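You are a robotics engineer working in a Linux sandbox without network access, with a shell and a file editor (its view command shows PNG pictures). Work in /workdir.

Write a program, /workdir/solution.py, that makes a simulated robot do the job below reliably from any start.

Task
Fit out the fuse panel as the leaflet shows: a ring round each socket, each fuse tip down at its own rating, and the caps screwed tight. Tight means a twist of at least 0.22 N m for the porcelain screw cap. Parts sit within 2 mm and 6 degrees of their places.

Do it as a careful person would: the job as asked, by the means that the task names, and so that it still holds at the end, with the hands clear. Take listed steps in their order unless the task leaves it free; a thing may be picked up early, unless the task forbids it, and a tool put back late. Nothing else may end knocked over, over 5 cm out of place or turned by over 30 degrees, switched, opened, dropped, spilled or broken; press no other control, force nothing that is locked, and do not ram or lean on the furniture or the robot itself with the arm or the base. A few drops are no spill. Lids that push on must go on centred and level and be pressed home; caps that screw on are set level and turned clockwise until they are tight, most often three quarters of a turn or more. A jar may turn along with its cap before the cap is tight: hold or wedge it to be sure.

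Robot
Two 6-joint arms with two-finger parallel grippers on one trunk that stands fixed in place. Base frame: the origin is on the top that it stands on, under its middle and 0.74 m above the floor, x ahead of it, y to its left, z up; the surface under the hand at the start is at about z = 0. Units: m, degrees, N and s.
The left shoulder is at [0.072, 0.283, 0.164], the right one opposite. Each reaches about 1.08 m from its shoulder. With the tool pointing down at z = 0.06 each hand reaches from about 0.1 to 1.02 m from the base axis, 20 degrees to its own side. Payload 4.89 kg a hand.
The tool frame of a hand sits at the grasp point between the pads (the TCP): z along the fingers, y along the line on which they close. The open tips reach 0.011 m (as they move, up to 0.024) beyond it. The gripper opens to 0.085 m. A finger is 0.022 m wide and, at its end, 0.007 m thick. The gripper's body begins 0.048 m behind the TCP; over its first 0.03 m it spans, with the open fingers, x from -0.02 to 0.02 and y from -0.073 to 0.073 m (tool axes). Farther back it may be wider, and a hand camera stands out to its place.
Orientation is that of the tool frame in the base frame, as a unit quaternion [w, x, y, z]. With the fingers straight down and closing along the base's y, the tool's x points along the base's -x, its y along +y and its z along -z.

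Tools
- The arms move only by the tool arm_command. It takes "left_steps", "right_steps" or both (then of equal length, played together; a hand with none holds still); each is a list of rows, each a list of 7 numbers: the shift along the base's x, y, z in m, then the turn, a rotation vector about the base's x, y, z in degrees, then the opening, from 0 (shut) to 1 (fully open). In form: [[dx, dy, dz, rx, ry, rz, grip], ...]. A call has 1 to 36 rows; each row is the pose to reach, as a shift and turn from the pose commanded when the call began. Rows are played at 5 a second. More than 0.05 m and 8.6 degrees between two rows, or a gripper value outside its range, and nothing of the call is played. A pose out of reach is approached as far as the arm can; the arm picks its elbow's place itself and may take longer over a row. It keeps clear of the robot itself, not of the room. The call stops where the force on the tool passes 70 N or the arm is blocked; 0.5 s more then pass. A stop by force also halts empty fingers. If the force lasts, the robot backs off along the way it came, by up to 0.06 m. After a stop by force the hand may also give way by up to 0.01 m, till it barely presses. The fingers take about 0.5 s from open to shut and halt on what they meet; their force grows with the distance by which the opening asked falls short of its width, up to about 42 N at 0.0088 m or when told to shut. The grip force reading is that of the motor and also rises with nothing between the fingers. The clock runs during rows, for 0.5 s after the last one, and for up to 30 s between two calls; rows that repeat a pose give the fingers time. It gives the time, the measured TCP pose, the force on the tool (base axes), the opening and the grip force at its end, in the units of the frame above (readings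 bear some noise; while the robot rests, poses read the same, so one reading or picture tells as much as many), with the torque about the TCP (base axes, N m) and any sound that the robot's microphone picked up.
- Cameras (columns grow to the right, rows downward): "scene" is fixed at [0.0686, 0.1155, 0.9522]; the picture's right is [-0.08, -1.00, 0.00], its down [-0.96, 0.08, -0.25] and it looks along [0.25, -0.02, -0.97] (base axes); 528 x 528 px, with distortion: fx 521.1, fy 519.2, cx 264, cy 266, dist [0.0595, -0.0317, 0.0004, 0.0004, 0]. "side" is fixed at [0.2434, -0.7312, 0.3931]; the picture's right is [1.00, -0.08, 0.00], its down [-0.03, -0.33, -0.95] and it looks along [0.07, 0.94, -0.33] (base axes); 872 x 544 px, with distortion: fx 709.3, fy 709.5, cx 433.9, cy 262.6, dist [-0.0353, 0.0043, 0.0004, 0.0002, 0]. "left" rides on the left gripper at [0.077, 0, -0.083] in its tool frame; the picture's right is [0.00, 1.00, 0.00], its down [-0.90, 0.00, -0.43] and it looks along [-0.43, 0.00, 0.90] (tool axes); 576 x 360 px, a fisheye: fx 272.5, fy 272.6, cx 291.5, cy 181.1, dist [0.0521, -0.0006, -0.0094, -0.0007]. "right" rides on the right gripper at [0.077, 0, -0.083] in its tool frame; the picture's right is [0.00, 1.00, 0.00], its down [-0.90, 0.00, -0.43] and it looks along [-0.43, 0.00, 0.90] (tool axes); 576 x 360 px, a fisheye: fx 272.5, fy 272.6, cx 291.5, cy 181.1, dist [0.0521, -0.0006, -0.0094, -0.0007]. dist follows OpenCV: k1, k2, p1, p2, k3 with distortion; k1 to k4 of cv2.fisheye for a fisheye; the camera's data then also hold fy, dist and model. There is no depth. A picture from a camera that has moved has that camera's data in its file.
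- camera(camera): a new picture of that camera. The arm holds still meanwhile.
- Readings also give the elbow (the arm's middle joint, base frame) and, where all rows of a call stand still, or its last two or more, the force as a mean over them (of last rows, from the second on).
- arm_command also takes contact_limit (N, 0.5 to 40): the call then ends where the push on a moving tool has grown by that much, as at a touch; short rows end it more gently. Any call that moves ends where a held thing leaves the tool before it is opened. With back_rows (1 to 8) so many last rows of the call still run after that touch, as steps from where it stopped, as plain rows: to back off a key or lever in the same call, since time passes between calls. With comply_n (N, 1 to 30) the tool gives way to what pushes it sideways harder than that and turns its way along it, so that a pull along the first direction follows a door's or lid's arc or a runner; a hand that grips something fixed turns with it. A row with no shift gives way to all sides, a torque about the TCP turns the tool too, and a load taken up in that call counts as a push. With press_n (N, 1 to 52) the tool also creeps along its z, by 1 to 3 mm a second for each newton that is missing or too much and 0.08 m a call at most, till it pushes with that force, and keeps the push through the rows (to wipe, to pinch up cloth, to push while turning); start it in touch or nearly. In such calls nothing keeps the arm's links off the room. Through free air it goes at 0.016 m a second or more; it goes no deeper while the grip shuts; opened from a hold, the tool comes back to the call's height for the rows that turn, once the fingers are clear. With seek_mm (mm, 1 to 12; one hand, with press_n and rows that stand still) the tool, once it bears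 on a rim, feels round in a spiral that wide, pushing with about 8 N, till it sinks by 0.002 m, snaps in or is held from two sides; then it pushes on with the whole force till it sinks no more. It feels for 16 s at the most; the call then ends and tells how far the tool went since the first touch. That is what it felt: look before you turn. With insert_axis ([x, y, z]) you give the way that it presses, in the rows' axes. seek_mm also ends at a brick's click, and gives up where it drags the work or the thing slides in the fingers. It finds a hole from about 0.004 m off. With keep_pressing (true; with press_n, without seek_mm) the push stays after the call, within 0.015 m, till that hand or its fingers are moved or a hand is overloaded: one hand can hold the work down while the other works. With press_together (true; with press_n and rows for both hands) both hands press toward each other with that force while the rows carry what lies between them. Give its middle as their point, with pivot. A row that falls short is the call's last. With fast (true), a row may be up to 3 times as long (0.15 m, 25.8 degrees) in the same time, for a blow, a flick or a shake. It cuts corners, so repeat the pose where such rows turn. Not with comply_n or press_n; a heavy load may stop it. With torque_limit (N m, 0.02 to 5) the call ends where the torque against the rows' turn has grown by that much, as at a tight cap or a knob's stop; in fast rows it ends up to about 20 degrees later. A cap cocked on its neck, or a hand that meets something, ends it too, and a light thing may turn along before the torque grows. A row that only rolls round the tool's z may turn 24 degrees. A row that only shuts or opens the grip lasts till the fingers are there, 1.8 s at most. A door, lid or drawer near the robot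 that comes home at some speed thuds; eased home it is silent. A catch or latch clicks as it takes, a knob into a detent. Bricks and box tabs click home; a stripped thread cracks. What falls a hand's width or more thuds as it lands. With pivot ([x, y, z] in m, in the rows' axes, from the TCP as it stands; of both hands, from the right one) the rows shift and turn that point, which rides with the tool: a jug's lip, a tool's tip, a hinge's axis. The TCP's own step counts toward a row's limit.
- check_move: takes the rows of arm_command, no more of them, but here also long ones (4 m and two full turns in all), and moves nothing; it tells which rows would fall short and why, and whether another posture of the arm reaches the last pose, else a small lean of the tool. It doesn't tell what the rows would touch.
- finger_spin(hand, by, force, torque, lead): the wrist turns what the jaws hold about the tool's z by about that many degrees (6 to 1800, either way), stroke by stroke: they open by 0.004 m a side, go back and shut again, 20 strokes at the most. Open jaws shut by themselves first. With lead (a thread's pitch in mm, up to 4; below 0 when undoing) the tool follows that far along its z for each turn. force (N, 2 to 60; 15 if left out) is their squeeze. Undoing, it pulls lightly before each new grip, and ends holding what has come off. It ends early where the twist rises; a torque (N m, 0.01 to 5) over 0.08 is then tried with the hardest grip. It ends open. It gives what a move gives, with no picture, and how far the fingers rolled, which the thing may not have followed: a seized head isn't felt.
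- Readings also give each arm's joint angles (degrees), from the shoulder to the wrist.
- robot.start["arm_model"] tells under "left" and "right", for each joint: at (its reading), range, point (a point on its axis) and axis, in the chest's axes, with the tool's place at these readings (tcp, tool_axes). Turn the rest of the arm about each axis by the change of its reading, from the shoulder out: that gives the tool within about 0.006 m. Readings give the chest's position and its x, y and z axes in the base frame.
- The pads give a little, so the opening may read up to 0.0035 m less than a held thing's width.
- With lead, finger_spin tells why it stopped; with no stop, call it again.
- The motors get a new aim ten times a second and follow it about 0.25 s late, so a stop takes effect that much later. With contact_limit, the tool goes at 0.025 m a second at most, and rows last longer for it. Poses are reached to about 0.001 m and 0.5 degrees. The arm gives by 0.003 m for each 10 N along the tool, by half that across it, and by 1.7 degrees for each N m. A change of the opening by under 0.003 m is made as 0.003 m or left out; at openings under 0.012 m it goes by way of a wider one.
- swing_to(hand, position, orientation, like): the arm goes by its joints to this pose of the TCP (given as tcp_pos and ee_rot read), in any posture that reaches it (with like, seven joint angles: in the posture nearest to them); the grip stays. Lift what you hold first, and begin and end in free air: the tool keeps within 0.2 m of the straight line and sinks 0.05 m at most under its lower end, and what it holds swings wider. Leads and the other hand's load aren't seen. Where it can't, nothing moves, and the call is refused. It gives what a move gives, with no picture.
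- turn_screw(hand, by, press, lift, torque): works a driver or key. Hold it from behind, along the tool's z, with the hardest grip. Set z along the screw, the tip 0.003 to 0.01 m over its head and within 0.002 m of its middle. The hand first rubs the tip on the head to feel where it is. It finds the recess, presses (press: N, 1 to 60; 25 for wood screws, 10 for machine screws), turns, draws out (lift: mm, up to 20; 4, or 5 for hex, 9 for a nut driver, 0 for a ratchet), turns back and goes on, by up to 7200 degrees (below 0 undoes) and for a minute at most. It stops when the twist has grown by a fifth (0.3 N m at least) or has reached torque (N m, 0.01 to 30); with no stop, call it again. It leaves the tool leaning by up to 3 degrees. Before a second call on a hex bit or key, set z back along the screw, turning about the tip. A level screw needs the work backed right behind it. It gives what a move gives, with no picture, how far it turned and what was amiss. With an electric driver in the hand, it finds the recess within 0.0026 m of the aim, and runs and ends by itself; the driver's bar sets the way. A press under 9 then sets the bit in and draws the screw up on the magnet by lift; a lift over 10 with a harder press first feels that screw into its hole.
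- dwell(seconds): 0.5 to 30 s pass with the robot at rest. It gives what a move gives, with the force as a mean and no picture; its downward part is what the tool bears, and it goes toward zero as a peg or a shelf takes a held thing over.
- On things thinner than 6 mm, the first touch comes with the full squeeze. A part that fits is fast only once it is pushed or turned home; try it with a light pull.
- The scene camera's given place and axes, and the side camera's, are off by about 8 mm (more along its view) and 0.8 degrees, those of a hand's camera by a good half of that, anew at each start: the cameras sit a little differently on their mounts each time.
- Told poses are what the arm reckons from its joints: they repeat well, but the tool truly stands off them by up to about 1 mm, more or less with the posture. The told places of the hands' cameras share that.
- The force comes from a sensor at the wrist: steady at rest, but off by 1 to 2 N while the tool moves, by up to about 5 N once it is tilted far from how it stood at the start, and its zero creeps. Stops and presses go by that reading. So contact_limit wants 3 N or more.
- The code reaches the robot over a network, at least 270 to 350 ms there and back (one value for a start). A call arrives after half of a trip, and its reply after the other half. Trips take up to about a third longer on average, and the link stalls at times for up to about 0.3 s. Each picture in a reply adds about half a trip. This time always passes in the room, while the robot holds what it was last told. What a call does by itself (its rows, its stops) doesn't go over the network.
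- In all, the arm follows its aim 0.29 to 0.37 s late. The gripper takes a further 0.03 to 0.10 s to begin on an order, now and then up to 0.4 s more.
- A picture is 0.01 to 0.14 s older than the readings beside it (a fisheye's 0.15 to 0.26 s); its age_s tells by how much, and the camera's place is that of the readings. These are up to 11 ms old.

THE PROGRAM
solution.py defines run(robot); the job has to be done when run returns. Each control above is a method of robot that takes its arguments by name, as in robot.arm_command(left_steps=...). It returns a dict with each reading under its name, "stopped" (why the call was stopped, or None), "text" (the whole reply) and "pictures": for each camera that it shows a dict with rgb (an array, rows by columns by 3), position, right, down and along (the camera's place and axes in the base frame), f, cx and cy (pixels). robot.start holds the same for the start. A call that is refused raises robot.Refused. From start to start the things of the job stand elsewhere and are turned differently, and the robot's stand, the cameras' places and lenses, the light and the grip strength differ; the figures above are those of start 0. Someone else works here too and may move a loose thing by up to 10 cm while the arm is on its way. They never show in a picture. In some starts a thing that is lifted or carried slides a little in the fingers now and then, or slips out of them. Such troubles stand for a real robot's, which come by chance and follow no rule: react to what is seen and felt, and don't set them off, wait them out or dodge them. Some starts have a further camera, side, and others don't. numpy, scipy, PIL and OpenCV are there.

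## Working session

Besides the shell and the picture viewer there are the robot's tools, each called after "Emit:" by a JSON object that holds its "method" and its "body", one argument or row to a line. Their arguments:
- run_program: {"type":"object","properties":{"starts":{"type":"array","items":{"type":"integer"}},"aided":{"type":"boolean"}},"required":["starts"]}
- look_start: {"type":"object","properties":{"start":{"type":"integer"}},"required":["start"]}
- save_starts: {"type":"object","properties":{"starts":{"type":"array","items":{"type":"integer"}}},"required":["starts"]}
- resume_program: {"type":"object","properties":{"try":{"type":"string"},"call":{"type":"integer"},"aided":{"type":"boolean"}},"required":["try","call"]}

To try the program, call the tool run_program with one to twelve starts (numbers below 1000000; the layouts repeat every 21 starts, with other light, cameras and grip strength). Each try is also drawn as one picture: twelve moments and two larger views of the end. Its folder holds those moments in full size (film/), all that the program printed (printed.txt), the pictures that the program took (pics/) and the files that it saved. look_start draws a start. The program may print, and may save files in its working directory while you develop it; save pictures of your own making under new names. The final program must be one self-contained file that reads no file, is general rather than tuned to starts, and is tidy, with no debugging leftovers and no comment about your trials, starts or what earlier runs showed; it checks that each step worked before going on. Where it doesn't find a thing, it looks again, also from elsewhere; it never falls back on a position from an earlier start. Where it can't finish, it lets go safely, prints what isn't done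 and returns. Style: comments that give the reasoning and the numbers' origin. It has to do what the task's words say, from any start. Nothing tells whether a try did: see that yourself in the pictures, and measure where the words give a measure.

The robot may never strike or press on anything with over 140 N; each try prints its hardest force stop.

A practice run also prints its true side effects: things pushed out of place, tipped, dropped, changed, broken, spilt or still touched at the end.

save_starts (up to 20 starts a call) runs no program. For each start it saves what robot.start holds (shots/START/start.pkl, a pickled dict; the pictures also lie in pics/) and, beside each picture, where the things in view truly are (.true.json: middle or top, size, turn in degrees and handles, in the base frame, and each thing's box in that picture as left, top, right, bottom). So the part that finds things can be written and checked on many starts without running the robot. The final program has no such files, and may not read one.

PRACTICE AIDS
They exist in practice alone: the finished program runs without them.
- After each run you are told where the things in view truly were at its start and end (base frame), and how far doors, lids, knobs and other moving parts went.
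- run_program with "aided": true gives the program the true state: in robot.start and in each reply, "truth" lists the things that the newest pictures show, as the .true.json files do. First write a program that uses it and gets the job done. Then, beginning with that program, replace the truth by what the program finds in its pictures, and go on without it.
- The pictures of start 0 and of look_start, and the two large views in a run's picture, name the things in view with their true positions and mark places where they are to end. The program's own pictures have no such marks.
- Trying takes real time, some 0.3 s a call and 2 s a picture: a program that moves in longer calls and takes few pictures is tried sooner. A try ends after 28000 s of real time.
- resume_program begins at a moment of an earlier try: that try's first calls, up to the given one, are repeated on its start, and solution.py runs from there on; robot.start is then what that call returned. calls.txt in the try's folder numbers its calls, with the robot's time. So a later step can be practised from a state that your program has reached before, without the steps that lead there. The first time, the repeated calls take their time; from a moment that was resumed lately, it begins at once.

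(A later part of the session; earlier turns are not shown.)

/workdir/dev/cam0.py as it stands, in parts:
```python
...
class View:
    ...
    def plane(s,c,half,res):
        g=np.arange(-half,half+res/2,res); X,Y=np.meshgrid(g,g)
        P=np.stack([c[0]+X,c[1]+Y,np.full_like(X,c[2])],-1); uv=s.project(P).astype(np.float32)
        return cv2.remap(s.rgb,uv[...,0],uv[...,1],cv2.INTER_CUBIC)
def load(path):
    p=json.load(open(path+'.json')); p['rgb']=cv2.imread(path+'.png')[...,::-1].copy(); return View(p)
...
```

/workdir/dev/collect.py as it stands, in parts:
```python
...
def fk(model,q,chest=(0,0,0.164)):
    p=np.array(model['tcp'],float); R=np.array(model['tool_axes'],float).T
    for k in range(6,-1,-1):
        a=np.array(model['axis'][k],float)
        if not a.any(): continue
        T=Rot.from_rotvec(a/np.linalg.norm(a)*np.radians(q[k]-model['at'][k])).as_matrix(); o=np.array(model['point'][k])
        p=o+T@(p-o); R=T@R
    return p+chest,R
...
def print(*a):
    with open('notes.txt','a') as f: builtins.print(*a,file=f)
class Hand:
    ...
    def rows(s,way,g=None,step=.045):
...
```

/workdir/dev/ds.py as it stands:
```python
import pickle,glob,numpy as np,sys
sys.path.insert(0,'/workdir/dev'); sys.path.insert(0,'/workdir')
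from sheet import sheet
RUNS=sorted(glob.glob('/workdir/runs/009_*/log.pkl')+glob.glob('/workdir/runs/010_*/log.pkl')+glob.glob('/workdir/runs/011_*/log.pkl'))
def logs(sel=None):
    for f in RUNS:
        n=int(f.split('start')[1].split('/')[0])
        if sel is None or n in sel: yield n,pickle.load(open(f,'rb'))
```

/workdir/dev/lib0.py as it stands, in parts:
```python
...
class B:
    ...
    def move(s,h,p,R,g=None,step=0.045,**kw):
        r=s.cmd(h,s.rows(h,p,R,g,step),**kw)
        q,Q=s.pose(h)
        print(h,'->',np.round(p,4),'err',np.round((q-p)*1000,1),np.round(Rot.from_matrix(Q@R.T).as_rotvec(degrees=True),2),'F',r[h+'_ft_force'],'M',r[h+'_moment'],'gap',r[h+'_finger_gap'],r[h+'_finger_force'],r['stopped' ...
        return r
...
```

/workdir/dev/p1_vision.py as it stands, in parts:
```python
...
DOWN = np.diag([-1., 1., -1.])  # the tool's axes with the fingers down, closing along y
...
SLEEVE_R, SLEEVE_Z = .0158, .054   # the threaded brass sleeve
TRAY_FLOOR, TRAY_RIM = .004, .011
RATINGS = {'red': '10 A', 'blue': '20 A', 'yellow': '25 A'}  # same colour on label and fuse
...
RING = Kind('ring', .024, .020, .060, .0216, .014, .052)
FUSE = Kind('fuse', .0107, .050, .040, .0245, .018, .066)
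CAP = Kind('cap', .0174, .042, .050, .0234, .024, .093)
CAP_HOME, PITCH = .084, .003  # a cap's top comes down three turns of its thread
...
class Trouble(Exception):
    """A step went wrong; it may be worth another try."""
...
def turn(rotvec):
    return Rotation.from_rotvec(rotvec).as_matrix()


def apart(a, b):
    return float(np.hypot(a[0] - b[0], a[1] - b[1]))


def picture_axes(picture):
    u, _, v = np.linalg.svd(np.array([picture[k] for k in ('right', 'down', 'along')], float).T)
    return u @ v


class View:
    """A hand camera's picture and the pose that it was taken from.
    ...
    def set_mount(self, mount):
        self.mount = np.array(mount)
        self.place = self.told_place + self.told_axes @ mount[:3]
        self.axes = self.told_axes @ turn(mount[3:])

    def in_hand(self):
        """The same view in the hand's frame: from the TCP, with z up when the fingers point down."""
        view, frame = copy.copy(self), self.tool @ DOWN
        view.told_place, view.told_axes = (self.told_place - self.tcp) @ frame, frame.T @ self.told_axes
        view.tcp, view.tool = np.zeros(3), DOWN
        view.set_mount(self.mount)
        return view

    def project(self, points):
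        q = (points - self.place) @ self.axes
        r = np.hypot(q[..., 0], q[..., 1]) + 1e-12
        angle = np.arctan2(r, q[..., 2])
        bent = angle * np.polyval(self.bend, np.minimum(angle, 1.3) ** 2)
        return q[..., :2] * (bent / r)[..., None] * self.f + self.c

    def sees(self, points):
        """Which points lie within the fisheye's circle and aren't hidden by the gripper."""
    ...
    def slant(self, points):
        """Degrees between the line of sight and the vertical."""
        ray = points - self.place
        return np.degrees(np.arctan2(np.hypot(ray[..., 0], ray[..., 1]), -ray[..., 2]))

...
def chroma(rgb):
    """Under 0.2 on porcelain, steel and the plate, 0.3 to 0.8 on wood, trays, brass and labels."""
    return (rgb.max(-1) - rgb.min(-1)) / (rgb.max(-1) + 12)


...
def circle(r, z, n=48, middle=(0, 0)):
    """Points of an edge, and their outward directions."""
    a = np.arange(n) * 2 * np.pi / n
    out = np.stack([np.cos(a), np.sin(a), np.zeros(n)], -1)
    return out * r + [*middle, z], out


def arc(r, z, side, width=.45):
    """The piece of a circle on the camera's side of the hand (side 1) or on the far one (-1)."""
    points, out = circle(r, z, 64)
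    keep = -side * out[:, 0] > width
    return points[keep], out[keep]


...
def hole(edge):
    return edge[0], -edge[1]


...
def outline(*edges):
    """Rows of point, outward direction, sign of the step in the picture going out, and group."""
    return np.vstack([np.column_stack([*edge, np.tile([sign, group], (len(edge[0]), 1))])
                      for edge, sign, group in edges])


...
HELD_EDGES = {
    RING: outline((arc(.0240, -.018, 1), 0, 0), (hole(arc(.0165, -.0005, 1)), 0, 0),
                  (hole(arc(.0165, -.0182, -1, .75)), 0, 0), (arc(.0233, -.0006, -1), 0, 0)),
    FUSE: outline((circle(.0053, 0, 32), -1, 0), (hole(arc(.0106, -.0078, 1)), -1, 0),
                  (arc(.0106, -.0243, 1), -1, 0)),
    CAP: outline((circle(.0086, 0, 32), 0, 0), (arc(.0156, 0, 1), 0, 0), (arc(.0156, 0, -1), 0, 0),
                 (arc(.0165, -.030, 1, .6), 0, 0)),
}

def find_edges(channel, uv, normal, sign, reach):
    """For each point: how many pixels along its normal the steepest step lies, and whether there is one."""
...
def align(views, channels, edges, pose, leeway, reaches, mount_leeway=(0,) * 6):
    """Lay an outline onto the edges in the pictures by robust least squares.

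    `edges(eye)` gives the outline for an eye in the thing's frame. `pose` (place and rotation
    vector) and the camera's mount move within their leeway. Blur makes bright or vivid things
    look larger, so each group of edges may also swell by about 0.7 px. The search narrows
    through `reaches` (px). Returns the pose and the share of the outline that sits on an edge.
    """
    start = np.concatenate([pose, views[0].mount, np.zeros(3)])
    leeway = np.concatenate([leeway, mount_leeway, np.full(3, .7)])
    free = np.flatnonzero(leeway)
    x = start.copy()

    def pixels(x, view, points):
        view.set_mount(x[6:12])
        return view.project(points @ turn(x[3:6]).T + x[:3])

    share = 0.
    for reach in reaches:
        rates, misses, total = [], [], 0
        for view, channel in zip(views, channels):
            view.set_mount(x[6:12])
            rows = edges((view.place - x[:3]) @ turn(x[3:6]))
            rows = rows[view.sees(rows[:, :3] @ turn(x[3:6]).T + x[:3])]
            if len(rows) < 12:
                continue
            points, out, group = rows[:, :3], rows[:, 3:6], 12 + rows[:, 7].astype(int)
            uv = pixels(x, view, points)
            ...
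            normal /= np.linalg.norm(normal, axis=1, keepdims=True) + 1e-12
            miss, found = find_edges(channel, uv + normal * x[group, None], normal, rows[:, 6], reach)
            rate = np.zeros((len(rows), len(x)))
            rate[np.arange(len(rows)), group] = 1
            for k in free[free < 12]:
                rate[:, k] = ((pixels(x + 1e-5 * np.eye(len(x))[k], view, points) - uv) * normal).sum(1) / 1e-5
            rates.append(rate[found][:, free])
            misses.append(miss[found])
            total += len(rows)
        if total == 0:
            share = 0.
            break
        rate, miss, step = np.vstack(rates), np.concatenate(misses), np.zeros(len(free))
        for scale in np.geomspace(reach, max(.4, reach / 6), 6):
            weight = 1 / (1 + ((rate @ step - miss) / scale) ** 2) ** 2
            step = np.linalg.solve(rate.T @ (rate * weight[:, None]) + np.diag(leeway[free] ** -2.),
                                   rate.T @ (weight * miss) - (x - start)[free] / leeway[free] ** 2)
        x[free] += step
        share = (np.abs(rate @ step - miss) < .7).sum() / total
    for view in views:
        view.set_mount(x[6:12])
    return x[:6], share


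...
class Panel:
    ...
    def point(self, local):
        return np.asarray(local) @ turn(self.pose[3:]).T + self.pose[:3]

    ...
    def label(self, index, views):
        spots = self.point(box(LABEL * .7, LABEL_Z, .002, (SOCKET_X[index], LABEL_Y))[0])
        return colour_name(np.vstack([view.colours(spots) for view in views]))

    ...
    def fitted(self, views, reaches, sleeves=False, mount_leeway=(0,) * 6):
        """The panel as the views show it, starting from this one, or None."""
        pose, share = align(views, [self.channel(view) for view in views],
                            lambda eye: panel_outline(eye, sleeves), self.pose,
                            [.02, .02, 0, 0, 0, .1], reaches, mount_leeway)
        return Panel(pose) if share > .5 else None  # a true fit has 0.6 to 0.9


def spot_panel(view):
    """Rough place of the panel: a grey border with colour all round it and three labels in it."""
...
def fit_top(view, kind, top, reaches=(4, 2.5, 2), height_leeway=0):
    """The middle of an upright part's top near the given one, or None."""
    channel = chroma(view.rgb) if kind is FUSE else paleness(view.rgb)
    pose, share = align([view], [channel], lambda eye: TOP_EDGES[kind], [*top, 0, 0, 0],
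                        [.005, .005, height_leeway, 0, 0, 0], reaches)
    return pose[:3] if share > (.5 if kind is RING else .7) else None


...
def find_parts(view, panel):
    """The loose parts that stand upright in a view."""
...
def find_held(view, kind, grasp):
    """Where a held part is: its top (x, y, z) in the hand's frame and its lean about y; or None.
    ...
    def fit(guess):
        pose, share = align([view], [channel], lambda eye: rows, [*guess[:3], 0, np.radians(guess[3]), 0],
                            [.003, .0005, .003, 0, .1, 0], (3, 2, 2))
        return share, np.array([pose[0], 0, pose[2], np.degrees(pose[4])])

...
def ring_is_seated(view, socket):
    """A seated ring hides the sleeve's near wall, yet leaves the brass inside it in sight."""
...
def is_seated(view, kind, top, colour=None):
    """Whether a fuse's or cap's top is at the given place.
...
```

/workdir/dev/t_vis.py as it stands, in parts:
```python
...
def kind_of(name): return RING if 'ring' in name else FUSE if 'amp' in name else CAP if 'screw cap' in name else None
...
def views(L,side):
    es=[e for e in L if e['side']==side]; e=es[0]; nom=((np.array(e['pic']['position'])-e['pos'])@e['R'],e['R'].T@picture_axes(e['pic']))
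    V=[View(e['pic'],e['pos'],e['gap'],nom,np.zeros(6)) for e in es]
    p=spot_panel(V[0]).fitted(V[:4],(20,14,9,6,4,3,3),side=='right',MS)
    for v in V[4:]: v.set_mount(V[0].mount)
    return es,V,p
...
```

View /workdir/view/a.png

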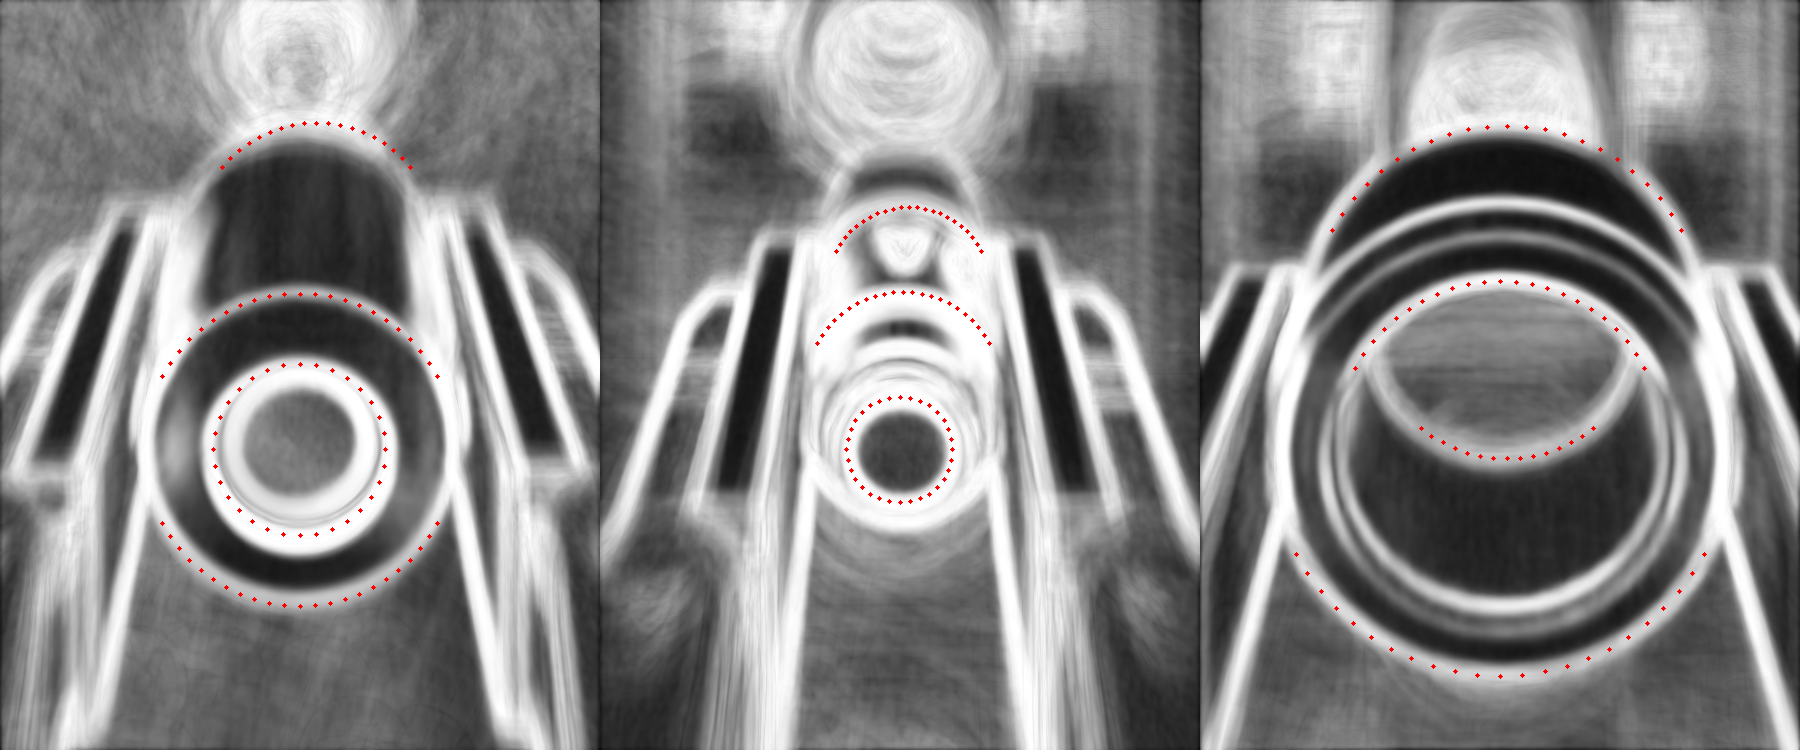

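```bash
cd /workdir && python - <<'E'
s=open('dev/p1_vision.py').read()
s=s.replace("""    CAP: outline((circle(.0086, 0, 32), 0, 0), (arc(.0156, 0, 1), 0, 0), (arc(.0156, 0, -1), 0, 0),
                 (arc(.0165, -.030, 1, .6), 0, 0)),
""","""    CAP: outline((arc(.0086, 0, 1, -.3), 0, 0), (arc(.0154, -.0004, 1), 0, 0), (arc(.0154, -.0004, -1), 0, 0),
                 (arc(.0165, -.028, 1, .6), 0, 0)),
""")
s=s.replace("FUSE: outline((circle(.0053, 0, 32), -1, 0), (hole(arc(.0106, -.0078, 1)), -1, 0),\n                  (arc(.0106, -.0243, 1), -1, 0)),","FUSE: outline((circle(.0053, 0, 32), -1, 0), (hole(arc(.0106, -.0080, 1)), -1, 0),\n                  (arc(.0106, -.0242, 1), -1, 0)),")
open('dev/p1_vision.py','w').write(s)
E
cat > /tmp/a.py <<'E'
import sys; sys.path.insert(0,'/workdir/dev')
from t_vis import *
H=pickle.load(open('/tmp/held.pkl','rb')); rng=np.random.default_rng(0)
for k in (CAP,FUSE,RING):
    D=[];F=[];mv=0;res={};N=0
    for n,i,kn,g,v,gv,pre,top in H:
        if kn!=k.name: continue
        v.rgb=v.rgb.astype(np.float32); h=v.in_hand(); N+=1
        ch=chroma(h.rgb) if k is FUSE else .3*np.log(h.rgb+20); rows=HELD_EDGES[k]
        pose,share=align([h],[ch],lambda e:rows,[*g[:3],0,np.radians(g[3]),0],[.003,.0005,.003,0,.1,0],(3,2,2))
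        F.append([*(pose[:3]-g[:3])[[0,2]]*1000,np.degrees(pose[4])-g[3],share])
        if abs(g[3])<1:
            W=rows[:,:3]+g[:3]; uv=h.project(W); nn=h.project(W+1e-4*rows[:,3:6])-uv; nn/=np.linalg.norm(nn,axis=1,keepdims=True); m,f=find_edges(ch,uv,nn,rows[:,6],3)
            for r,a,b in zip(rows,m,f):
                if b: res.setdefault((round(np.hypot(*r[:2])*1000,1),r[2]*1000,'side' if abs(r[4])>.8 else 'near' if r[0]<0 else 'far'),[]).append(a)
        r=find_held(v,k,g)
        if r is not g: mv+=1; print('  moved?',n,i,None if r is None else (r-g)*[1000,1000,1000,1])
        w=g+[rng.uniform(-.006,.006),0,rng.uniform(0,.006),rng.uniform(-15,15)]; r=find_held(v,k,w)
        D.append([np.nan]*3 if r is None else ((r-g)*[1000,1000,1000,1])[[0,2,3]])
    D=np.array(D); F=np.array(F); print(k.name,N,'fit mean',F.mean(0),'sd',F.std(0),'minshare',F[:,3].min(),'| recover: none',np.isnan(D[:,0]).sum(),'bad',(np.abs(D)>[2.5,2.5,5]).any(1).sum(),'p90',np.nanpercentile(np.abs(D),90,axis=0))
    print('  ',{tuple(map(str,a)):round(float(np.median(b)),2) for a,b in res.items()})
E
time python /tmp/a.py
```

```text
  moved? 15 7 [-3.34  0.    3.44  2.98]
cap 55 fit mean [-0.35  0.35  0.22  0.69] sd [0.28 0.36 0.46 0.06] minshare 0.5096153846153846 | recover: none 0 bad 12 p90 [3.08 3.82 2.84]
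   {('8.6', '0.0', 'side'): 0.01, ('8.6', '0.0', 'near'): -1.88, ('15.4', '-0.4', 'side'): 0.67, ('15.4', '-0.4', 'near'): 0.51, ('15.4', '-0.4', 'far'): 0.21, ('16.5', '-28.0', 'near'): 0.73}
  moved? 1 27 [ 2.88  0.   -2.01  1.77]
  moved? 15 27 [ 2.15  0.   -2.31  2.09]
  moved? 2 22 [ 2.69  0.   -2.92  2.33]
  moved? 2 32 [ 2.93  0.   -2.92  2.55]
  moved? 45 27 [ 2.86  0.   -2.73  2.29]
  moved? 46 27 [ 2.75  0.   -3.08  2.17]
  moved? 48 22 [ 1.97  0.   -2.6   0.92]
  moved? 48 32 [ 2.23  0.   -2.68  0.46]
  moved? 49 30 [ 2.26  0.   -2.11  1.59]
  moved? 54 27 [ 2.67  0.   -2.55  2.54]
  moved? 56 22 [ 2.18  0.   -2.47  1.98]
  moved? 56 32 [ 1.94  0.   -2.6   2.16]
  moved? 58 27 [ 2.33  0.   -2.26  1.73]
  moved? 58 32 [ 3.16  0.   -3.75  2.42]
  moved? 59 27 [ 2.1   0.   -2.37  0.9 ]
fuse 57 fit mean [ 1.67 -1.71  0.96  0.97] sd [0.58 0.64 0.75 0.04] minshare 0.7564102564102564 | recover: none 0 bad 20 p90 [2.83 3.25 2.46]
   {('5.3', '0.0', 'far'): 0.24, ('5.3', '0.0', 'side'): 0.01, ('5.3', '0.0', 'near'): -0.04, ('10.6', '-8.0', 'side'): 1.04, ('10.6', '-8.0', 'near'): 1.43, ('10.6', '-24.2', 'side'): -0.22, ('10.6', '-24.2', 'near'): -0.23}
ring 57 fit mean [ 0.24 -0.42 -0.26  0.8 ] sd [0.35 0.33 0.43 0.07] minshare 0.6785714285714286 | recover: none 0 bad 1 p90 [0.83 1.09 1.23]
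   {('24.0', '-18.0', 'side'): -0.18, ('24.0', '-18.0', 'near'): -0.22, ('16.5', '-0.5', 'side'): -0.48, ('16.5', '-0.5', 'near'): -0.24, ('16.5', '-18.2', 'far'): 0.14, ('23.3', '-0.6', 'far'): -0.06, ('23.3', '-0.6', 'side'): -0.17}
real	0m57.307s
user	0m44.932s
sys	0m12.506s
```

```bash
cd /workdir && python - <<'E'
s=open('dev/p1_vision.py').read()
s=s.replace("(arc(.0086, 0, 1, -.3), 0, 0), (arc(.0154, -.0004, 1), 0, 0), (arc(.0154, -.0004, -1), 0, 0),\n                 (arc(.0165, -.028, 1, .6), 0, 0)),","(circle(.0064, -.0011, 32), 0, 0), (arc(.0156, -.0004, 1), 0, 0),\n                 (arc(.0156, -.0004, -1), 0, 0), (arc(.0165, -.0288, 1, .6), 0, 0)),")
s=s.replace("-.0080, 1)","-.0069, 1)").replace("-.0242, 1)","-.0240, 1)")
open('dev/p1_vision.py','w').write(s)
E
time python /tmp/a.py
```

```text
cap 55 fit mean [ 0.71 -0.77  0.42  0.7 ] sd [0.54 0.67 0.76 0.07] minshare 0.5463917525773195 | recover: none 1 bad 6 p90 [2.17 2.18 1.57]
   {('6.4', '-1.1', 'far'): 1.45, ('6.4', '-1.1', 'side'): 1.22, ('6.4', '-1.1', 'near'): 0.71, ('15.6', '-0.4', 'side'): 0.22, ('15.6', '-0.4', 'near'): 0.07, ('15.6', '-0.4', 'far'): -0.14, ('16.5', '-28.8', 'near'): 0.13}
  moved? 46 32 [-0.68  0.   -0.74 -1.13]
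fuse 57 fit mean [-0.19  0.31 -0.11  0.98] sd [0.5  0.56 0.73 0.03] minshare 0.8051948051948052 | recover: none 0 bad 2 p90 [1.17 1.28 1.53]
   {('5.3', '0.0', 'far'): 0.24, ('5.3', '0.0', 'side'): 0.01, ('5.3', '0.0', 'near'): -0.04, ('10.6', '-6.8999999999999995', 'side'): 0.4, ('10.6', '-6.8999999999999995', 'near'): 0.12, ('10.6', '-24.0', 'side'): -0.12, ('10.6', '-24.0', 'near'): -0.04}
ring 57 fit mean [ 0.24 -0.42 -0.26  0.8 ] sd [0.35 0.33 0.43 0.07] minshare 0.6785714285714286 | recover: none 0 bad 1 p90 [0.83 1.09 1.23]
   {('24.0', '-18.0', 'side'): -0.18, ('24.0', '-18.0', 'near'): -0.22, ('16.5', '-0.5', 'side'): -0.48, ('16.5', '-0.5', 'near'): -0.24, ('16.5', '-18.2', 'far'): 0.14, ('23.3', '-0.6', 'far'): -0.06, ('23.3', '-0.6', 'side'): -0.17}
real	0m48.867s
user	0m40.044s
sys	0m8.961s
```

```bash
cd /workdir && python - <<'E'
import pickle,numpy as np
np.set_printoptions(precision=2,suppress=True,linewidth=170)
A=[]
for n in range(40):
    s=pickle.load(open(f'shots/{n}/start.pkl','rb')); A.append([*s['left_tcp_pos'],*s['left_ee_rot'],*s['right_tcp_pos'],*s['right_ee_rot']])
A=np.array(A); print(A.min(0)); print(A.max(0))
import sys; sys.path.insert(0,'dev'); from lib0 import fk
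for side in('left','right'):
  for q in ([-5,-15,0,90,75,90,0],[-60,-10,0,65,55,90,0],[-100,-5,0,50,45,90,0],[-145,0,0,45,45,90,0]): p,R=fk(s['arm_model'][side],q); print(side,p,R[:,2],R[:,1])
print(s['arm_model']['right']['range'], s['chest position'], [k for k in s if not k.startswith(('left','right'))])
E
```

```text
[ 0.46  0.26  0.25 -0.   -0.    1.   -0.    0.53 -0.19  0.25 -0.   -0.    1.    0.  ]
[ 0.62  0.52  0.35  0.    0.    1.    0.    0.6  -0.03  0.35  0.    0.    1.    0.  ]
left [0.44 0.32 0.43] [-0.  0. -1.] [-0.09  1.    0.  ]
left [0.35 0.65 0.57] [-0. -0. -1.] [-0.87  0.5   0.  ]
left [0.13 0.78 0.62] [-0. -0. -1.] [-0.98 -0.17  0.  ]
left [-0.17  0.75  0.62] [ 0. -0. -1.] [-0.57 -0.82  0.  ]
right [ 0.44 -0.32  0.43] [ 0. -0. -1.] [ 0.09  1.   -0.  ]
right [ 0.35 -0.65  0.57] [ 0. -0. -1.] [ 0.87  0.5  -0.  ]
right [ 0.13 -0.78  0.62] [-0. -0. -1.] [ 0.98 -0.17 -0.  ]
right [-0.17 -0.75  0.62] [-0. -0. -1.] [ 0.57 -0.82 -0.  ]
[[-170.0, 170.0], [-95.0, 112.0], [0.0, 0.0], [2.0, 164.0], [-66.0, 273.0], [-170.0, 170.0], [-175.0, 175.0]] [-0.0, 0.0001, 0.1641] ['stopped', 'text', 'time', 'chest position', 'chest axes', 'pictures', 'arm_model']
```

```bash
cd /workdir && python - <<'E'
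s=open('dev/p1_vision.py').read()
s=s.replace("circle(.0064, -.0011, 32), 0, 0)","circle(.0068, -.0011, 32), 0, 0)")
s=s.replace("rates, misses, total = [], [], 0","rates, misses, facing, total = [], [], [], np.zeros(2)")
s=s.replace("""            total += len(rows)
        if total == 0:""","""            facing.append(out[found, :2] ** 2)
            total += (out[:, :2] ** 2).sum(0)
        if total.min() < 2:""")
s=s.replace("share = (np.abs(rate @ step - miss) < .7).sum() / total","share = (np.vstack(facing)[np.abs(rate @ step - miss) < .7].sum(0) / total).min()")
s=s.replace("""through `reaches` (px). Returns the pose and the share of the outline that sits on an edge.
""","""through `reaches` (px). Returns the pose and the share of the outline that sits on an edge:
    that of the edges facing x or of those facing y, whichever is less, as both have to fit.
""")
s=s.replace("Panel(pose) if share > .5 else None  # a true fit has 0.6 to 0.9","Panel(pose) if share > .35 else None  # a true fit has 0.5 to 0.9")
open('dev/p1_vision.py','w').write(s)
E
cat > /tmp/a.py <<'E'
import sys; sys.path.insert(0,'/workdir/dev')
from t_vis import *
import p1_vision as pv
al=pv.align; last=[0]
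def spy(*a,**k):
    r=al(*a,**k); last[0]=r[1]; return r
pv.align=spy; S={}; rng=np.random.default_rng(0)
for n,L in logs():
  for side in('right','left'):
    es,V,p=views(L,side); S.setdefault('cal',[]).append(last[0])
    for i,(e,v) in enumerate(zip(es,V)):
        if e['tag'].startswith(('over','done','calib')):
            p.fitted([v],(6,3,2)); S.setdefault(e['tag'][:4]+side,[]).append(last[0])
            d=p.point([rng.choice([-1,1])*rng.uniform(.01,.1),0,0]); q=Panel(np.array([*d,*p.pose[3:]])).fitted([v],(6,3,2)); S.setdefault('wrong',[]).append(last[0])
        if e['tag'].startswith('pre'):
            k=kind_of(e['tag']); t=min([t for t in e['truth'] if t['name']==e['tag'][4:]],key=lambda t:apart(t['centre'],e['pos'])); top=fit_top(v,k,np.array(t['centre'])+[0,0,k.height/2]); S.setdefault('top'+k.name,[]).append(last[0])
H=pickle.load(open('/tmp/held.pkl','rb'))
for n,i,kn,g,v,gv,pre,top in H:
    k=dict(ring=RING,fuse=FUSE,cap=CAP)[kn]
    for w,nm in ((v,'held'),(gv,'grip')):
        w.rgb=w.rgb.astype(np.float32); r=find_held(w,k,g); S.setdefault(nm+kn,[]).append(last[0] if r is g else -1)
for k,a in S.items(): print(k,len(a),np.percentile(a,[0,2,10,50,90,98,100]))
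E
time python /tmp/a.py
```

```text
cal 38 [0.7  0.74 0.77 0.81 0.84 0.86 0.86]
caliright 57 [0.7  0.7  0.73 0.84 0.91 0.94 0.98]
wrong 452 [0.   0.03 0.06 0.13 0.33 0.66 0.83]
topring 62 [0.   0.17 0.79 0.91 0.98 1.   1.  ]
overright 114 [0.48 0.52 0.67 0.8  0.86 0.88 0.92]
doneright 114 [0.5  0.59 0.7  0.82 0.89 0.91 0.92]
topfuse 59 [1. 1. 1. 1. 1. 1. 1.]
calileft 57 [0.7  0.71 0.73 0.83 0.91 0.95 0.99]
topcap 61 [1. 1. 1. 1. 1. 1. 1.]
overleft 55 [0.52 0.52 0.58 0.74 0.83 0.89 0.9 ]
doneleft 55 [0.5  0.54 0.61 0.79 0.89 0.91 0.91]
heldring 57 [0.26 0.35 0.61 0.72 0.84 0.92 0.93]
gripring 57 [0.74 0.76 0.89 0.96 1.   1.   1.  ]
heldfuse 57 [-1.    0.77  0.87  0.98  1.    1.    1.  ]
gripfuse 57 [0.75 0.79 0.84 0.97 1.   1.   1.  ]
heldcap 55 [0.61 0.65 0.7  0.81 0.9  0.93 0.93]
gripcap 55 [0.69 0.7  0.74 0.81 0.87 0.91 0.92]
real	1m44.884s
user	1m41.006s
sys	0m3.011s
```

```bash
cd /workdir && sed -i 's/Panel(pose) if share > .35 else None/Panel(pose) if share > .42 else None/' dev/p1_vision.py && cat > dev/p2_hand.py <<'E'


# ------------------------------------------------------------------ an arm

FULL_OPENING = .085
# Joint angles that lead from a ready pose over the bench to one high up beside the robot.
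FOLDING = ([-5, -15, 0, 90, 75, 90, 0], [-60, -10, 0, 65, 55, 90, 0],
           [-100, -5, 0, 50, 45, 90, 0], [-145, 0, 0, 45, 45, 90, 0])


def hand_frame(yaw, pitch):
    return Rotation.from_euler('ZY', [yaw, pitch], degrees=True).as_matrix()


def plain(values):
    return np.asarray(values, float).tolist()


class Hand:
    """One arm. A pose is x, y, z, yaw, pitch; yaw runs on past 180 as the wrist does."""

    def __init__(self, robot, side):
        self.robot, self.side = robot, side
        self.sign = 1 if side == 'left' else -1
        self.model, self.chest = robot.start['arm_model'][side], np.array(robot.start['chest position'])
        self.base = np.array(self.model['point'][0]) + self.chest  # on the first joint's axis
        self.folded, self.nominal, self.mount = False, None, None
        self.read(robot.start)
        self.opening = min(self.gap, FULL_OPENING)

    def read(self, reply, aim=None):
        """Take over a reply's readings.

        Rows count from the commanded pose, which is hit only to about half a millimetre each
        time. So that pose is tracked here and only eased toward the readings; a stop resets it.
        """
        get = lambda name: reply[f'{self.side}_{name}']
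        w, x, y, z = get('ee_rot')
        self.pos, self.tool = np.array(get('tcp_pos')), Rotation.from_quat([x, y, z, w]).as_matrix()
        self.force, self.moment, self.gap = np.array(get('ft_force')), np.array(get('moment')), get('finger_gap')
        self.stopped, self.text = reply['stopped'], reply['text']
        if aim is None or self.stopped or np.linalg.norm(aim[0] - self.pos) > .002:
            aim = self.pos, self.tool
        self.aim = aim[0] + .3 * (self.pos - aim[0])
        self.aim_tool = turn(.3 * Rotation.from_matrix(self.tool @ aim[1].T).as_rotvec()) @ aim[1]
        frame, joints = self.aim_tool @ DOWN, get('joint angles')
        rough = self.sign * (joints[6] - joints[0])
        self.yaw = rough + (np.degrees(np.arctan2(-frame[0, 1], frame[1, 1])) - rough + 180) % 360 - 180
        self.pitch = np.degrees(np.arctan2(-frame[2, 0], frame[2, 2]))

    def here(self, z=None):
        return np.array([*self.aim[:2], self.aim[2] if z is None else z, self.yaw, self.pitch])

    def heading(self, point):
        """The yaw at which the wrist is in the middle of its range; it stands 0.134 off the arm's plane."""
        dx, dy = point[0] - self.base[0], point[1] - self.base[1]
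        return np.degrees(np.arctan2(dy, dx) + self.sign * np.arcsin(.134 / max(.134, np.hypot(dx, dy))))

    def path(self, poses, step, angle):
        path, a = [], self.here()
        for b in np.array(poses, float):
            count = int(max(1, np.ceil(np.linalg.norm((b - a)[:3]) / step),
                            np.ceil(np.linalg.norm((b - a)[3:]) / angle)))
            path += [a + (b - a) * k / count for k in range(1, count + 1)]
            a = b
        return path

    def rows(self, path):
        rows, before = [], np.zeros(3)
        for pose in path:
            rotvec = Rotation.from_matrix(hand_frame(*pose[3:]) @ DOWN @ self.aim_tool.T).as_rotvec(degrees=True)
            if np.linalg.norm(rotvec) > 90:  # of the two ways round, keep to the one begun
                rotvec = min(rotvec, rotvec * (1 - 360 / np.linalg.norm(rotvec)),
                             key=lambda v: np.linalg.norm(v - before))
            rows.append([*(pose[:3] - self.aim), *rotvec, self.opening / FULL_OPENING])
            before = rotvec
        return rows

    def play(self, rows, **options):
        aim = self.aim + rows[-1][:3], turn(np.radians(rows[-1][3:6])) @ self.aim_tool
        reply = self.robot.arm_command(**{self.side + '_steps': plain(rows)}, **options)
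        self.read(reply, None if 'press_n' in options else aim)

    def reaches(self, *poses):
        rows = self.rows(self.path(poses, .3, 60))
        return 'every row' in self.robot.check_move(**{self.side + '_steps': plain(rows)})['text']

    def go(self, *poses, opening=None):
        """Move through free air, in rows a little under the allowed 0.05 m and 8.6 degrees."""
        self.opening = self.opening if opening is None else opening
        path = self.path(poses, .04, 7.5)
        path.append(path[-1])  # a still row, so that the arm has settled for the next picture
        for k in range(0, len(path), 36):
            self.play(self.rows(path[k:k + 36]))
            if self.stopped:
                raise Trouble(f'the {self.side} arm was stopped: {self.stopped}')
        if np.linalg.norm(self.pos - path[-1][:3]) > .004:
            raise Trouble(f'the {self.side} arm fell short of its aim')

    def feel(self, pose, force=4):
        """Move gently until a touch; the force reading wanders by 2 N on the move."""
        self.play(self.rows(self.path([pose], .005, 3))[:36], contact_limit=force)

    def jaws(self, opening):
        self.opening = opening
        self.play([[0] * 6 + [opening / FULL_OPENING]])

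    def holds(self, kind):
        return self.opening == 0 and -.005 < self.gap - 2 * kind.radius < .003

    def swing(self, joints):
        """Go to these joint angles; the arm's model gives the tool's pose there."""
        place, tool = np.array(self.model['tcp']), np.array(self.model['tool_axes']).T
        for k in reversed(range(len(joints))):
            rotation = turn(np.array(self.model['axis'][k]) * np.radians(joints[k] - self.model['at'][k]))
            place = self.model['point'][k] + rotation @ (place - self.model['point'][k])
            tool = rotation @ tool
        x, y, z, w = Rotation.from_matrix(tool).as_quat()
        self.read(self.robot.swing_to(hand=self.side, position=plain(place + self.chest),
                                      orientation=plain([w, x, y, z]), like=plain(joints)))
        if self.stopped:
            raise Trouble(f'the {self.side} arm was stopped: {self.stopped}')

    def fold(self):
        if not self.folded:
            self.go(self.here(max(self.aim[2], .3)))
            for joints in FOLDING:
                self.swing(joints)
            self.folded = True

    def unfold(self):
        for joints in FOLDING[-2::-1] if self.folded else FOLDING[:1]:
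            self.swing(joints)
        self.folded = False

    def look(self):
        picture = self.robot.camera(camera=self.side)['pictures'][self.side]
        if self.nominal is None:
            self.nominal = (picture['position'] - self.pos) @ self.tool, self.tool.T @ picture_axes(picture)
        return View(picture, self.pos, self.gap, self.nominal, np.zeros(6) if self.mount is None else self.mount)
E
cat > dev/p3_job.py <<'E'


# ------------------------------------------------------------------ the job

CARRY_Z = .145   # at this height of the TCP a held part clears a cap on the panel
SURVEY_Z = .24   # from here a picture takes in about half a metre of bench
# Where to look from: first over the middle of the bench before the robot, then round about.
LOOKOUTS = ((.26, 0), (.26, .2), (.26, -.2), (.36, .12), (.36, -.12), (.2, .1), (.2, -.1),
            (.36, .3), (.36, -.3), (.24, .3), (.24, -.3))
BASE_ROOM = .34  # an arm works freely down on the bench from this far from its base on
TIGHT = .22      # N m, as the task asks


def named(kind, colour):
    return f'{RATINGS[colour]} fuse' if kind is FUSE else kind.name


class Job:
    def __init__(self, robot):
        self.robot = robot
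        self.hands = Hand(robot, 'right'), Hand(robot, 'left')
        self.hand = self.panel = self.labels = None
        self.parts = []     # the loose parts as last seen
        self.taken = None   # kind of the part in the hand, and the pose that it was taken in
        self.done = set()

    # ---- looking

    def other_hand(self):
        return self.hands[1] if self.hand is self.hands[0] else self.hands[0]

    def use(self, hand):
        """Work on with this hand; the other one makes way first."""
        self.hand = hand
        self.other_hand().fold()
        hand.unfold()
        if hand.mount is None:
            self.calibrate()

    def lookouts(self, first=None):
        """Pictures from one lookout after another, those nearest to `first` first."""
        hand = self.hand
        for xy in LOOKOUTS if first is None else sorted(LOOKOUTS, key=lambda xy: apart(xy, first)):
            # The hand turns outward at the sides, which keeps its camera over the bench.
            above, pose = hand.here(max(hand.aim[2], CARRY_Z)), [*xy, SURVEY_Z, 150 * xy[1], 0]
            if hand.reaches(above, pose):
                hand.go(above, pose, opening=None if self.taken else FULL_OPENING)
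                yield hand.look()

    def calibrate(self):
        """Find the panel, and from it how the hand's camera really sits (up to 1 cm and a degree off).

        Three close pictures with the wrist rolled 110 degrees between them give the roll axis,
        the one from the lookout gives the camera's height.
        """
        hand = self.hand
        for view in self.lookouts():
            rough = spot_panel(view)
            rough = rough and rough.fitted([view], (12, 8, 5, 3, 2), mount_leeway=(0, 0, .006, .01, .01, 0))
            if rough is None:
                continue
            view.set_mount(np.zeros(6))
            views, middle = [view], rough.socket(1)
            for roll, z in ((110, .135), (0, .12), (-110, .135)):
                pose = [*middle[:2], z, hand.heading(middle) + hand.sign * roll, 0]
                if hand.reaches(pose):
                    hand.go(pose)
                    views.append(hand.look())
            panel = rough.fitted(views, (20, 14, 9, 6, 4, 3, 3), sleeves=not self.done,
                                 mount_leeway=(.003, .003, .006, .006, .006, .006))
            if len(views) < 3 or panel is None:
                continue
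            singly = [panel.fitted([view], (3, 2)) for view in views]
            labels = [panel.label(i, views) for i in range(3)]
            if all(p and apart(p.pose, panel.pose) < .0015 for p in singly) and set(labels) == set(RATINGS):
                hand.mount, self.panel, self.labels = view.mount, panel, labels
                self.note(view)
                return
        raise Trouble('the panel was not found')

    def refit_panel(self, view):
        """Update the panel's place from a close picture. False if it isn't there any more."""
        panel = self.panel.fitted([view], (7, 4, 3, 2))
        if panel is None or any(panel.label(i, [view]) not in (None, self.labels[i]) for i in range(3)):
            return False
        self.panel = panel
        return True

    def refind_panel(self):
        for view in self.lookouts(self.panel.pose):
            panel = spot_panel(view)
            panel = panel and panel.fitted([view], (8, 5, 3, 2))
            if panel:
                self.panel = panel
                return
        raise Trouble('the panel was not found again')

    def note(self, view):
        """Bring the list of loose parts up to date for what a picture covers; returns those in it."""
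        seen = find_parts(view, self.panel)
        self.parts = seen + [part for part in self.parts
                             if all(apart(part.top, new.top) > .02 for new in seen)
                             and not (view.slant(part.top) < 38
                                      and view.sees(part.top + circle(part.kind.radius, 0)[0]).all())]
        return seen

    def choose(self, kind, colour):
        """The wanted part that is nearest to the robot; if none is known, the bench is searched."""
        wanted = lambda: [part for part in self.parts if part.kind is kind and part.colour == colour]
        if not wanted():
            for view in self.lookouts(self.hand.aim):
                self.note(view)
                if wanted():
                    break
            else:
                raise Trouble(f'no {named(kind, colour)} was found standing on the bench')
        return min(wanted(), key=lambda part: part.top[0])

    # ---- taking a part

    def room(self, part, pose):
        """Least distance from the open fingers at a pose to other parts and to the panel's sockets."""
        things = [(other.top, other.kind.radius + .004 * (other.kind is FUSE))  # a fuse has its collar
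                  for other in self.parts if apart(other.top, part.top) > .015]
        things += [(self.panel.socket(i, SLEEVE_Z), .036) for i in range(3)]
        room, tips = 1., pose[2] - part.kind.tips
        for top, radius in things:
            if top[2] > tips - .002:
                x, y, _ = np.abs((top - part.top) @ hand_frame(pose[3], 0))
                # A finger is 22 mm wide and 7 mm thick at its tip, and thickens by 0.4 mm a mm upward.
                back = part.kind.opening / 2 + .007 + .4 * max(0, top[2] - tips)
                room = min(room, np.hypot(max(0, x - .011), max(0, y - back, part.kind.radius - y)) - radius)
        return room

    def grasp_pose(self, part, failed):
        """The reachable grasp with room for the fingers and the least turning, unlike the failed ones."""
        hand, kind = self.hand, part.kind
        tips = part.top[2] - kind.depth
        if part.by_tray or apart(part.top, self.panel.pose) < .18:
            tips = max(tips, TRAY_RIM + .0015)  # stay above the tray's rim and the panel's plate
        to_base = self.other_hand().base - part.top
        cramped = np.hypot(*to_base[:2]) < .2

        def cost(pose):
            cost = 50 * max(0, .008 - self.room(part, pose)) + abs(pose[3] - hand.yaw) / 2000 + abs(pose[4]) / 30
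            cost += sum(np.exp(-((pose[3] - yaw + 90) % 180 - 90) ** 2 / 900)
                        for top, yaw in failed if apart(top, part.top) < .015) / 2
            # The camera belongs on the side away from the leaflet, or from the other arm's base.
            facing = np.degrees(np.arctan2(to_base[1], to_base[0])) if cramped else 0
            return cost + (1 - np.cos(np.radians(pose[3] - facing))) * (.3 if cramped else .08)

        poses = [np.array([*part.top[:2], tips + kind.tips, yaw, pitch])
                 for yaw in np.arange(-270, 271, 10) if abs(yaw - hand.heading(part.top)) < 155
                 for pitch in ((0, -6, -12) if cramped else (0,))]
        for pose in sorted(poses, key=cost)[:30]:
            if hand.reaches(hand.here(max(hand.aim[2], .125)), [*pose[:2], CARRY_Z, *pose[3:]], pose):
                return pose
        raise Trouble(f'the {named(kind, part.colour)} is out of reach')

    def pick(self, kind, colour):
        """Take such a part and lift it. Returns how it sits in the hand, as find_held() does."""
        failed = []
        for _ in range(10):
            part = self.choose(kind, colour)
            if apart(part.top, self.hand.base) < BASE_ROOM:
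                self.use(self.other_hand())
            hand = self.hand
            pose = self.grasp_pose(part, failed)
            hand.go(hand.here(max(hand.aim[2], .125)), [*pose[:2], .125, *pose[3:]],
                    pose + [0, 0, .06, 0, 0], opening=kind.opening)

            # Look again from close by: the part or a neighbour may have been moved.
            room, earlier = self.room(part, pose), part
            part = next((p for p in self.note(hand.look()) if p.kind is kind and p.colour == colour
                         and apart(p.top, earlier.top) < .008), None)
            if part is None:
                failed.append((earlier.top, pose[3]))
                continue
            if (self.room(part, pose) < min(room - .003, .004) or part.by_tray > earlier.by_tray
                    or abs(part.top[2] - earlier.top[2]) > .002):
                continue
            pose[:2] = part.top[:2]
            grasp = self.take(kind, part.top, pose)
            if grasp is not None:
                self.parts.remove(part)
                return grasp
            failed.append((part.top, pose[3]))
        raise Trouble(f'the {named(kind, colour)} could not be taken')

    def take(self, kind, top, pose):
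        """Come down round a part, grip and lift it. If anything is amiss, leave it and return None."""
        hand = self.hand
        hand.go(pose + [0, 0, kind.depth + .012, 0, 0], opening=kind.opening)
        hand.feel(pose, 5)
        if not hand.stopped:
            view = hand.look()
            frame = view.tool @ DOWN
            # The pads will bring the part to the middle between them.
            grasp = np.array([*((top - view.tcp) @ frame * [1, 0, 1]), np.degrees(np.arcsin(frame[2, 0]))])
            seen = find_held(view, kind, grasp)
            if seen is not None and np.linalg.norm(seen[:3] - grasp[:3]) < .004:
                hand.jaws(0)
                if hand.holds(kind):
                    self.taken = kind, pose
                    hand.go(hand.here(CARRY_Z))
                    return grasp
                hand.jaws(kind.opening)
        hand.go(hand.here(pose[2] + .06))
        return None

    def let_go(self, kind):
        self.hand.jaws(kind.opening - .003)
        self.taken = None
        self.hand.go(self.hand.here(.128))

    def recover(self):
        """After a trouble: set a part that is still held back where it was taken, and lift the hand clear."""
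        hand = self.hand
        if self.taken and hand.gap > .01:
            kind, pose = self.taken
            hand.go(hand.here(CARRY_Z), [*pose[:2], CARRY_Z, *pose[3:]])
            hand.feel(pose - [0, 0, .002, 0, 0])
            self.let_go(kind)
        self.taken = None
        hand.go(hand.here(max(hand.aim[2], CARRY_Z)), opening=max(hand.opening, .04))

    # ---- fitting a part

    def pose_over(self, index, grasp, yaw, top_z):
        """The hand's pose that holds a part upright over a socket, with its top at this height."""
        return np.array([*(self.panel.socket(index, top_z) - hand_frame(yaw, -grasp[3]) @ grasp[:3]), yaw, -grasp[3]])

    def bring(self, kind, index, grasp):
        """Hover over a socket until one picture shows both the panel and the held part where expected."""
        hand = self.hand
        for attempt in range(6):
            # With the hand along the panel, the camera has the most of it in sight.
            # A glint or glare is left behind by turning.
            yaws = [self.panel.yaw + 35 * (attempt // 2) + turned for turned in range(-540, 541, 30)]
            yaws = [yaw for yaw in yaws if abs(yaw - hand.heading(self.panel.socket(index))) < 110]
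            yaws.sort(key=lambda yaw: abs(yaw - hand.yaw) / 400
                      + abs(np.sin(np.radians(yaw - self.panel.yaw - 35 * (attempt // 2)))))
            for yaw in yaws:
                seat = self.pose_over(index, grasp, yaw, kind.seat)
                over = [*seat[:2], CARRY_Z, *seat[3:]]
                if hand.reaches(over, seat):
                    break
            else:
                raise Trouble('the socket is out of reach')
            hand.go(over)
            if not hand.holds(kind):
                raise Trouble(f'the {kind.name} has slipped out of the fingers')
            view = hand.look()
            seen = find_held(view, kind, grasp)
            if not self.refit_panel(view):
                self.refind_panel()
            elif seen is not None:
                grasp, before = seen, seat
                seat = self.pose_over(index, grasp, yaw, kind.seat)
                if apart(seat, before) < .004 and abs(seat[4] - before[4]) < 3:
                    return grasp, seat
        raise Trouble(f'the {kind.name} could not be lined up with its socket')

    def insert(self, kind, index, grasp):
        """Set the held part in its socket and let go. Returns the hand's pose in which it did so."""
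        hand = self.hand
        for _ in range(3):
            grasp, seat = self.bring(kind, index, grasp)
            entry = seat[2] + SLEEVE_Z - (kind.seat - kind.height)  # where the part's foot meets the sleeve
            hand.go([*seat[:2], entry + .012, *seat[3:]])
            # The fingers don't fit into the sleeve: a fuse is let go for its last few millimetres.
            lowest = max(seat[2] - .003, SLEEVE_Z + kind.tips + .0015) if kind is FUSE else seat[2] - .003
            hand.feel([*seat[:2], lowest, *seat[3:]])
            slack = {RING: .004, FUSE: lowest - seat[2] + .004, CAP: .0015}[kind]
            if hand.holds(kind) and seat[2] + slack < hand.pos[2] < entry + .003:
                hand.play(hand.rows([hand.here()] * 2), press_n=6, seek_mm=3)
            if not hand.holds(kind):
                raise Trouble(f'the {kind.name} has slipped out of the fingers')
            if hand.pos[2] < seat[2] + slack + .002 * (kind is CAP):
                return hand.here()
            hand.go(hand.here(CARRY_Z))
        raise Trouble(f'the {kind.name} does not go into its socket')

    def seated(self, kind, index, top_z=None):
        """Look whether the part is in its socket; a second and third time from other sides."""
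        hand = self.hand
        for attempt in range(3):
            socket = self.panel.socket(index)
            if attempt:
                yaw = hand.heading(socket) + (50 if hand.yaw < hand.heading(socket) else -50)
                hand.go([*socket[:2], .128, yaw, 0])
            view = hand.look()
            if not self.refit_panel(view):
                self.refind_panel()
            elif (ring_is_seated(view, self.panel.socket(index)) if kind is RING else
                  is_seated(view, kind, self.panel.socket(index, top_z or kind.seat),
                            self.labels[index] if kind is FUSE else None)):
                return True
        return False

    def screw(self, index):
        hand = self.hand
        hand.read(self.robot.finger_spin(hand=hand.side, by=1500, force=20, torque=.35, lead=PITCH * 1000))

    def fit(self, kind, index):
        colour = self.labels[index] if kind is FUSE else None
        pose = self.insert(kind, index, self.pick(kind, colour))
        if kind is CAP:
            self.screw(index)
        self.let_go(kind)
        if not self.seated(kind, index, CAP_HOME if kind is CAP else None):
            raise Trouble(f'the {named(kind, colour)} is not seen in its socket')

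    def work(self):
        self.use(self.hands[0])
        for kind in (RING, FUSE, CAP):
            for index in range(3):
                self.fit(kind, index)
                self.done.add((kind, index))
        self.hand.go(self.hand.here(SURVEY_Z))


def run(robot):
    Job(robot).work()
E
cat > dev/wrap.py <<'E'


# ---- development wrapper
import pickle as _pk, time as _tm, builtins as _b, traceback as _tb, inspect as _in
_LOG=[]
def note(*a):
    with open('notes.txt','a') as f: _b.print(*a,file=f)
class _Spy:
    def __init__(s,r): s.r=r; s.start=r.start; s.Refused=r.Refused; s.n=0; s.t=0
    def __getattr__(s,name):
        def call(**kw):
            who='>'.join([f.function for f in _in.stack(0)[1:7] if f.function not in('call','play','run','_run','work','<module>')][::-1][-3:])
            try: r=getattr(s.r,name)(**kw)
            except s.r.Refused as e: note('REFUSED',name,who,e); raise
            s.n+=1
            if name=='camera': _LOG.append(dict(n=s.n,who=who,pic=r['pictures'][kw['camera']],side=kw['camera'],last=s.last,truth=r.get('truth'))); note(s.n,'camera',who)
            elif name=='check_move':
                if 'every row' not in r['text']: note(s.n,'check',who,r['text'][:230].replace('\n',' '))
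            else:
                h=kw.get('hand') or ('left' if 'left_steps' in kw else 'right'); s.last={k:v for k,v in r.items() if k not in('pictures','truth')}
                y=Rotation.from_quat(np.roll(r[h+'_ee_rot'],-1)).as_matrix()[:,1]
                opt={k:v for k,v in kw.items() if not k.endswith('steps') and k not in('position','orientation','like','hand')}
                extra={k:v for k,v in r.items() if not k.startswith(('left','right','chest','time','stopped','text','truth','pictures'))}
                note(s.n,'t%.0f'%r['time'],h[0],who,np.round(np.array(r[h+'_tcp_pos'])*1000,1),'yaw %.0f'%np.degrees(np.arctan2(-y[0],y[1])),'gap %.1f'%(r[h+'_finger_gap']*1000),'F',r[h+'_ft_force'],'Mz',r[h+'_moment'][2],opt or '',(r['stopped'] or '')[:60],extra or '',
                     ('| '+' '.join(l for l in r['text'].split('\n') if not l.startswith(('left_','right_','chest','time')))[:400]) if name=='finger_spin' or 'seek_mm' in kw else '')
            return r
        return call
_run=run
def run(robot):
    try: (globals().get('experiment') or _run)(_Spy(robot))
    except Exception: note(_tb.format_exc()); _b.print(_tb.format_exc()[-600:])
    finally: _pk.dump(_LOG,open('log.pkl','wb'))
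E
cat > dev/build.sh <<'E'
#!/bin/bash
# build.sh [dev [extra.py]]
cd /workdir; cat dev/p1_vision.py dev/p2_hand.py dev/p3_job.py > solution.py
if [ "$1" = dev ]; then cat dev/wrap.py $2 >> solution.py; fi
python -m py_compile solution.py
E
chmod +x dev/build.sh; dev/build.sh dev; python - <<'E'
import pickle; s=pickle.load(open('/workdir/shots/0/start.pkl','rb')); m=s['arm_model']['left']; print(m['point'][0],m['axis'])
E
```

```text
[0.06, 0.42, 0.0] [[0.0, 0.0, -1.0], [-0.0903, 0.9959, 0.0], [0.0, 0.0, 0.0], [-0.0903, 0.9959, 0.0], [0.0903, -0.9959, 0.0], [0.9959, 0.0903, 0.0001], [-0.0002, 0.0005, 1.0]]
```

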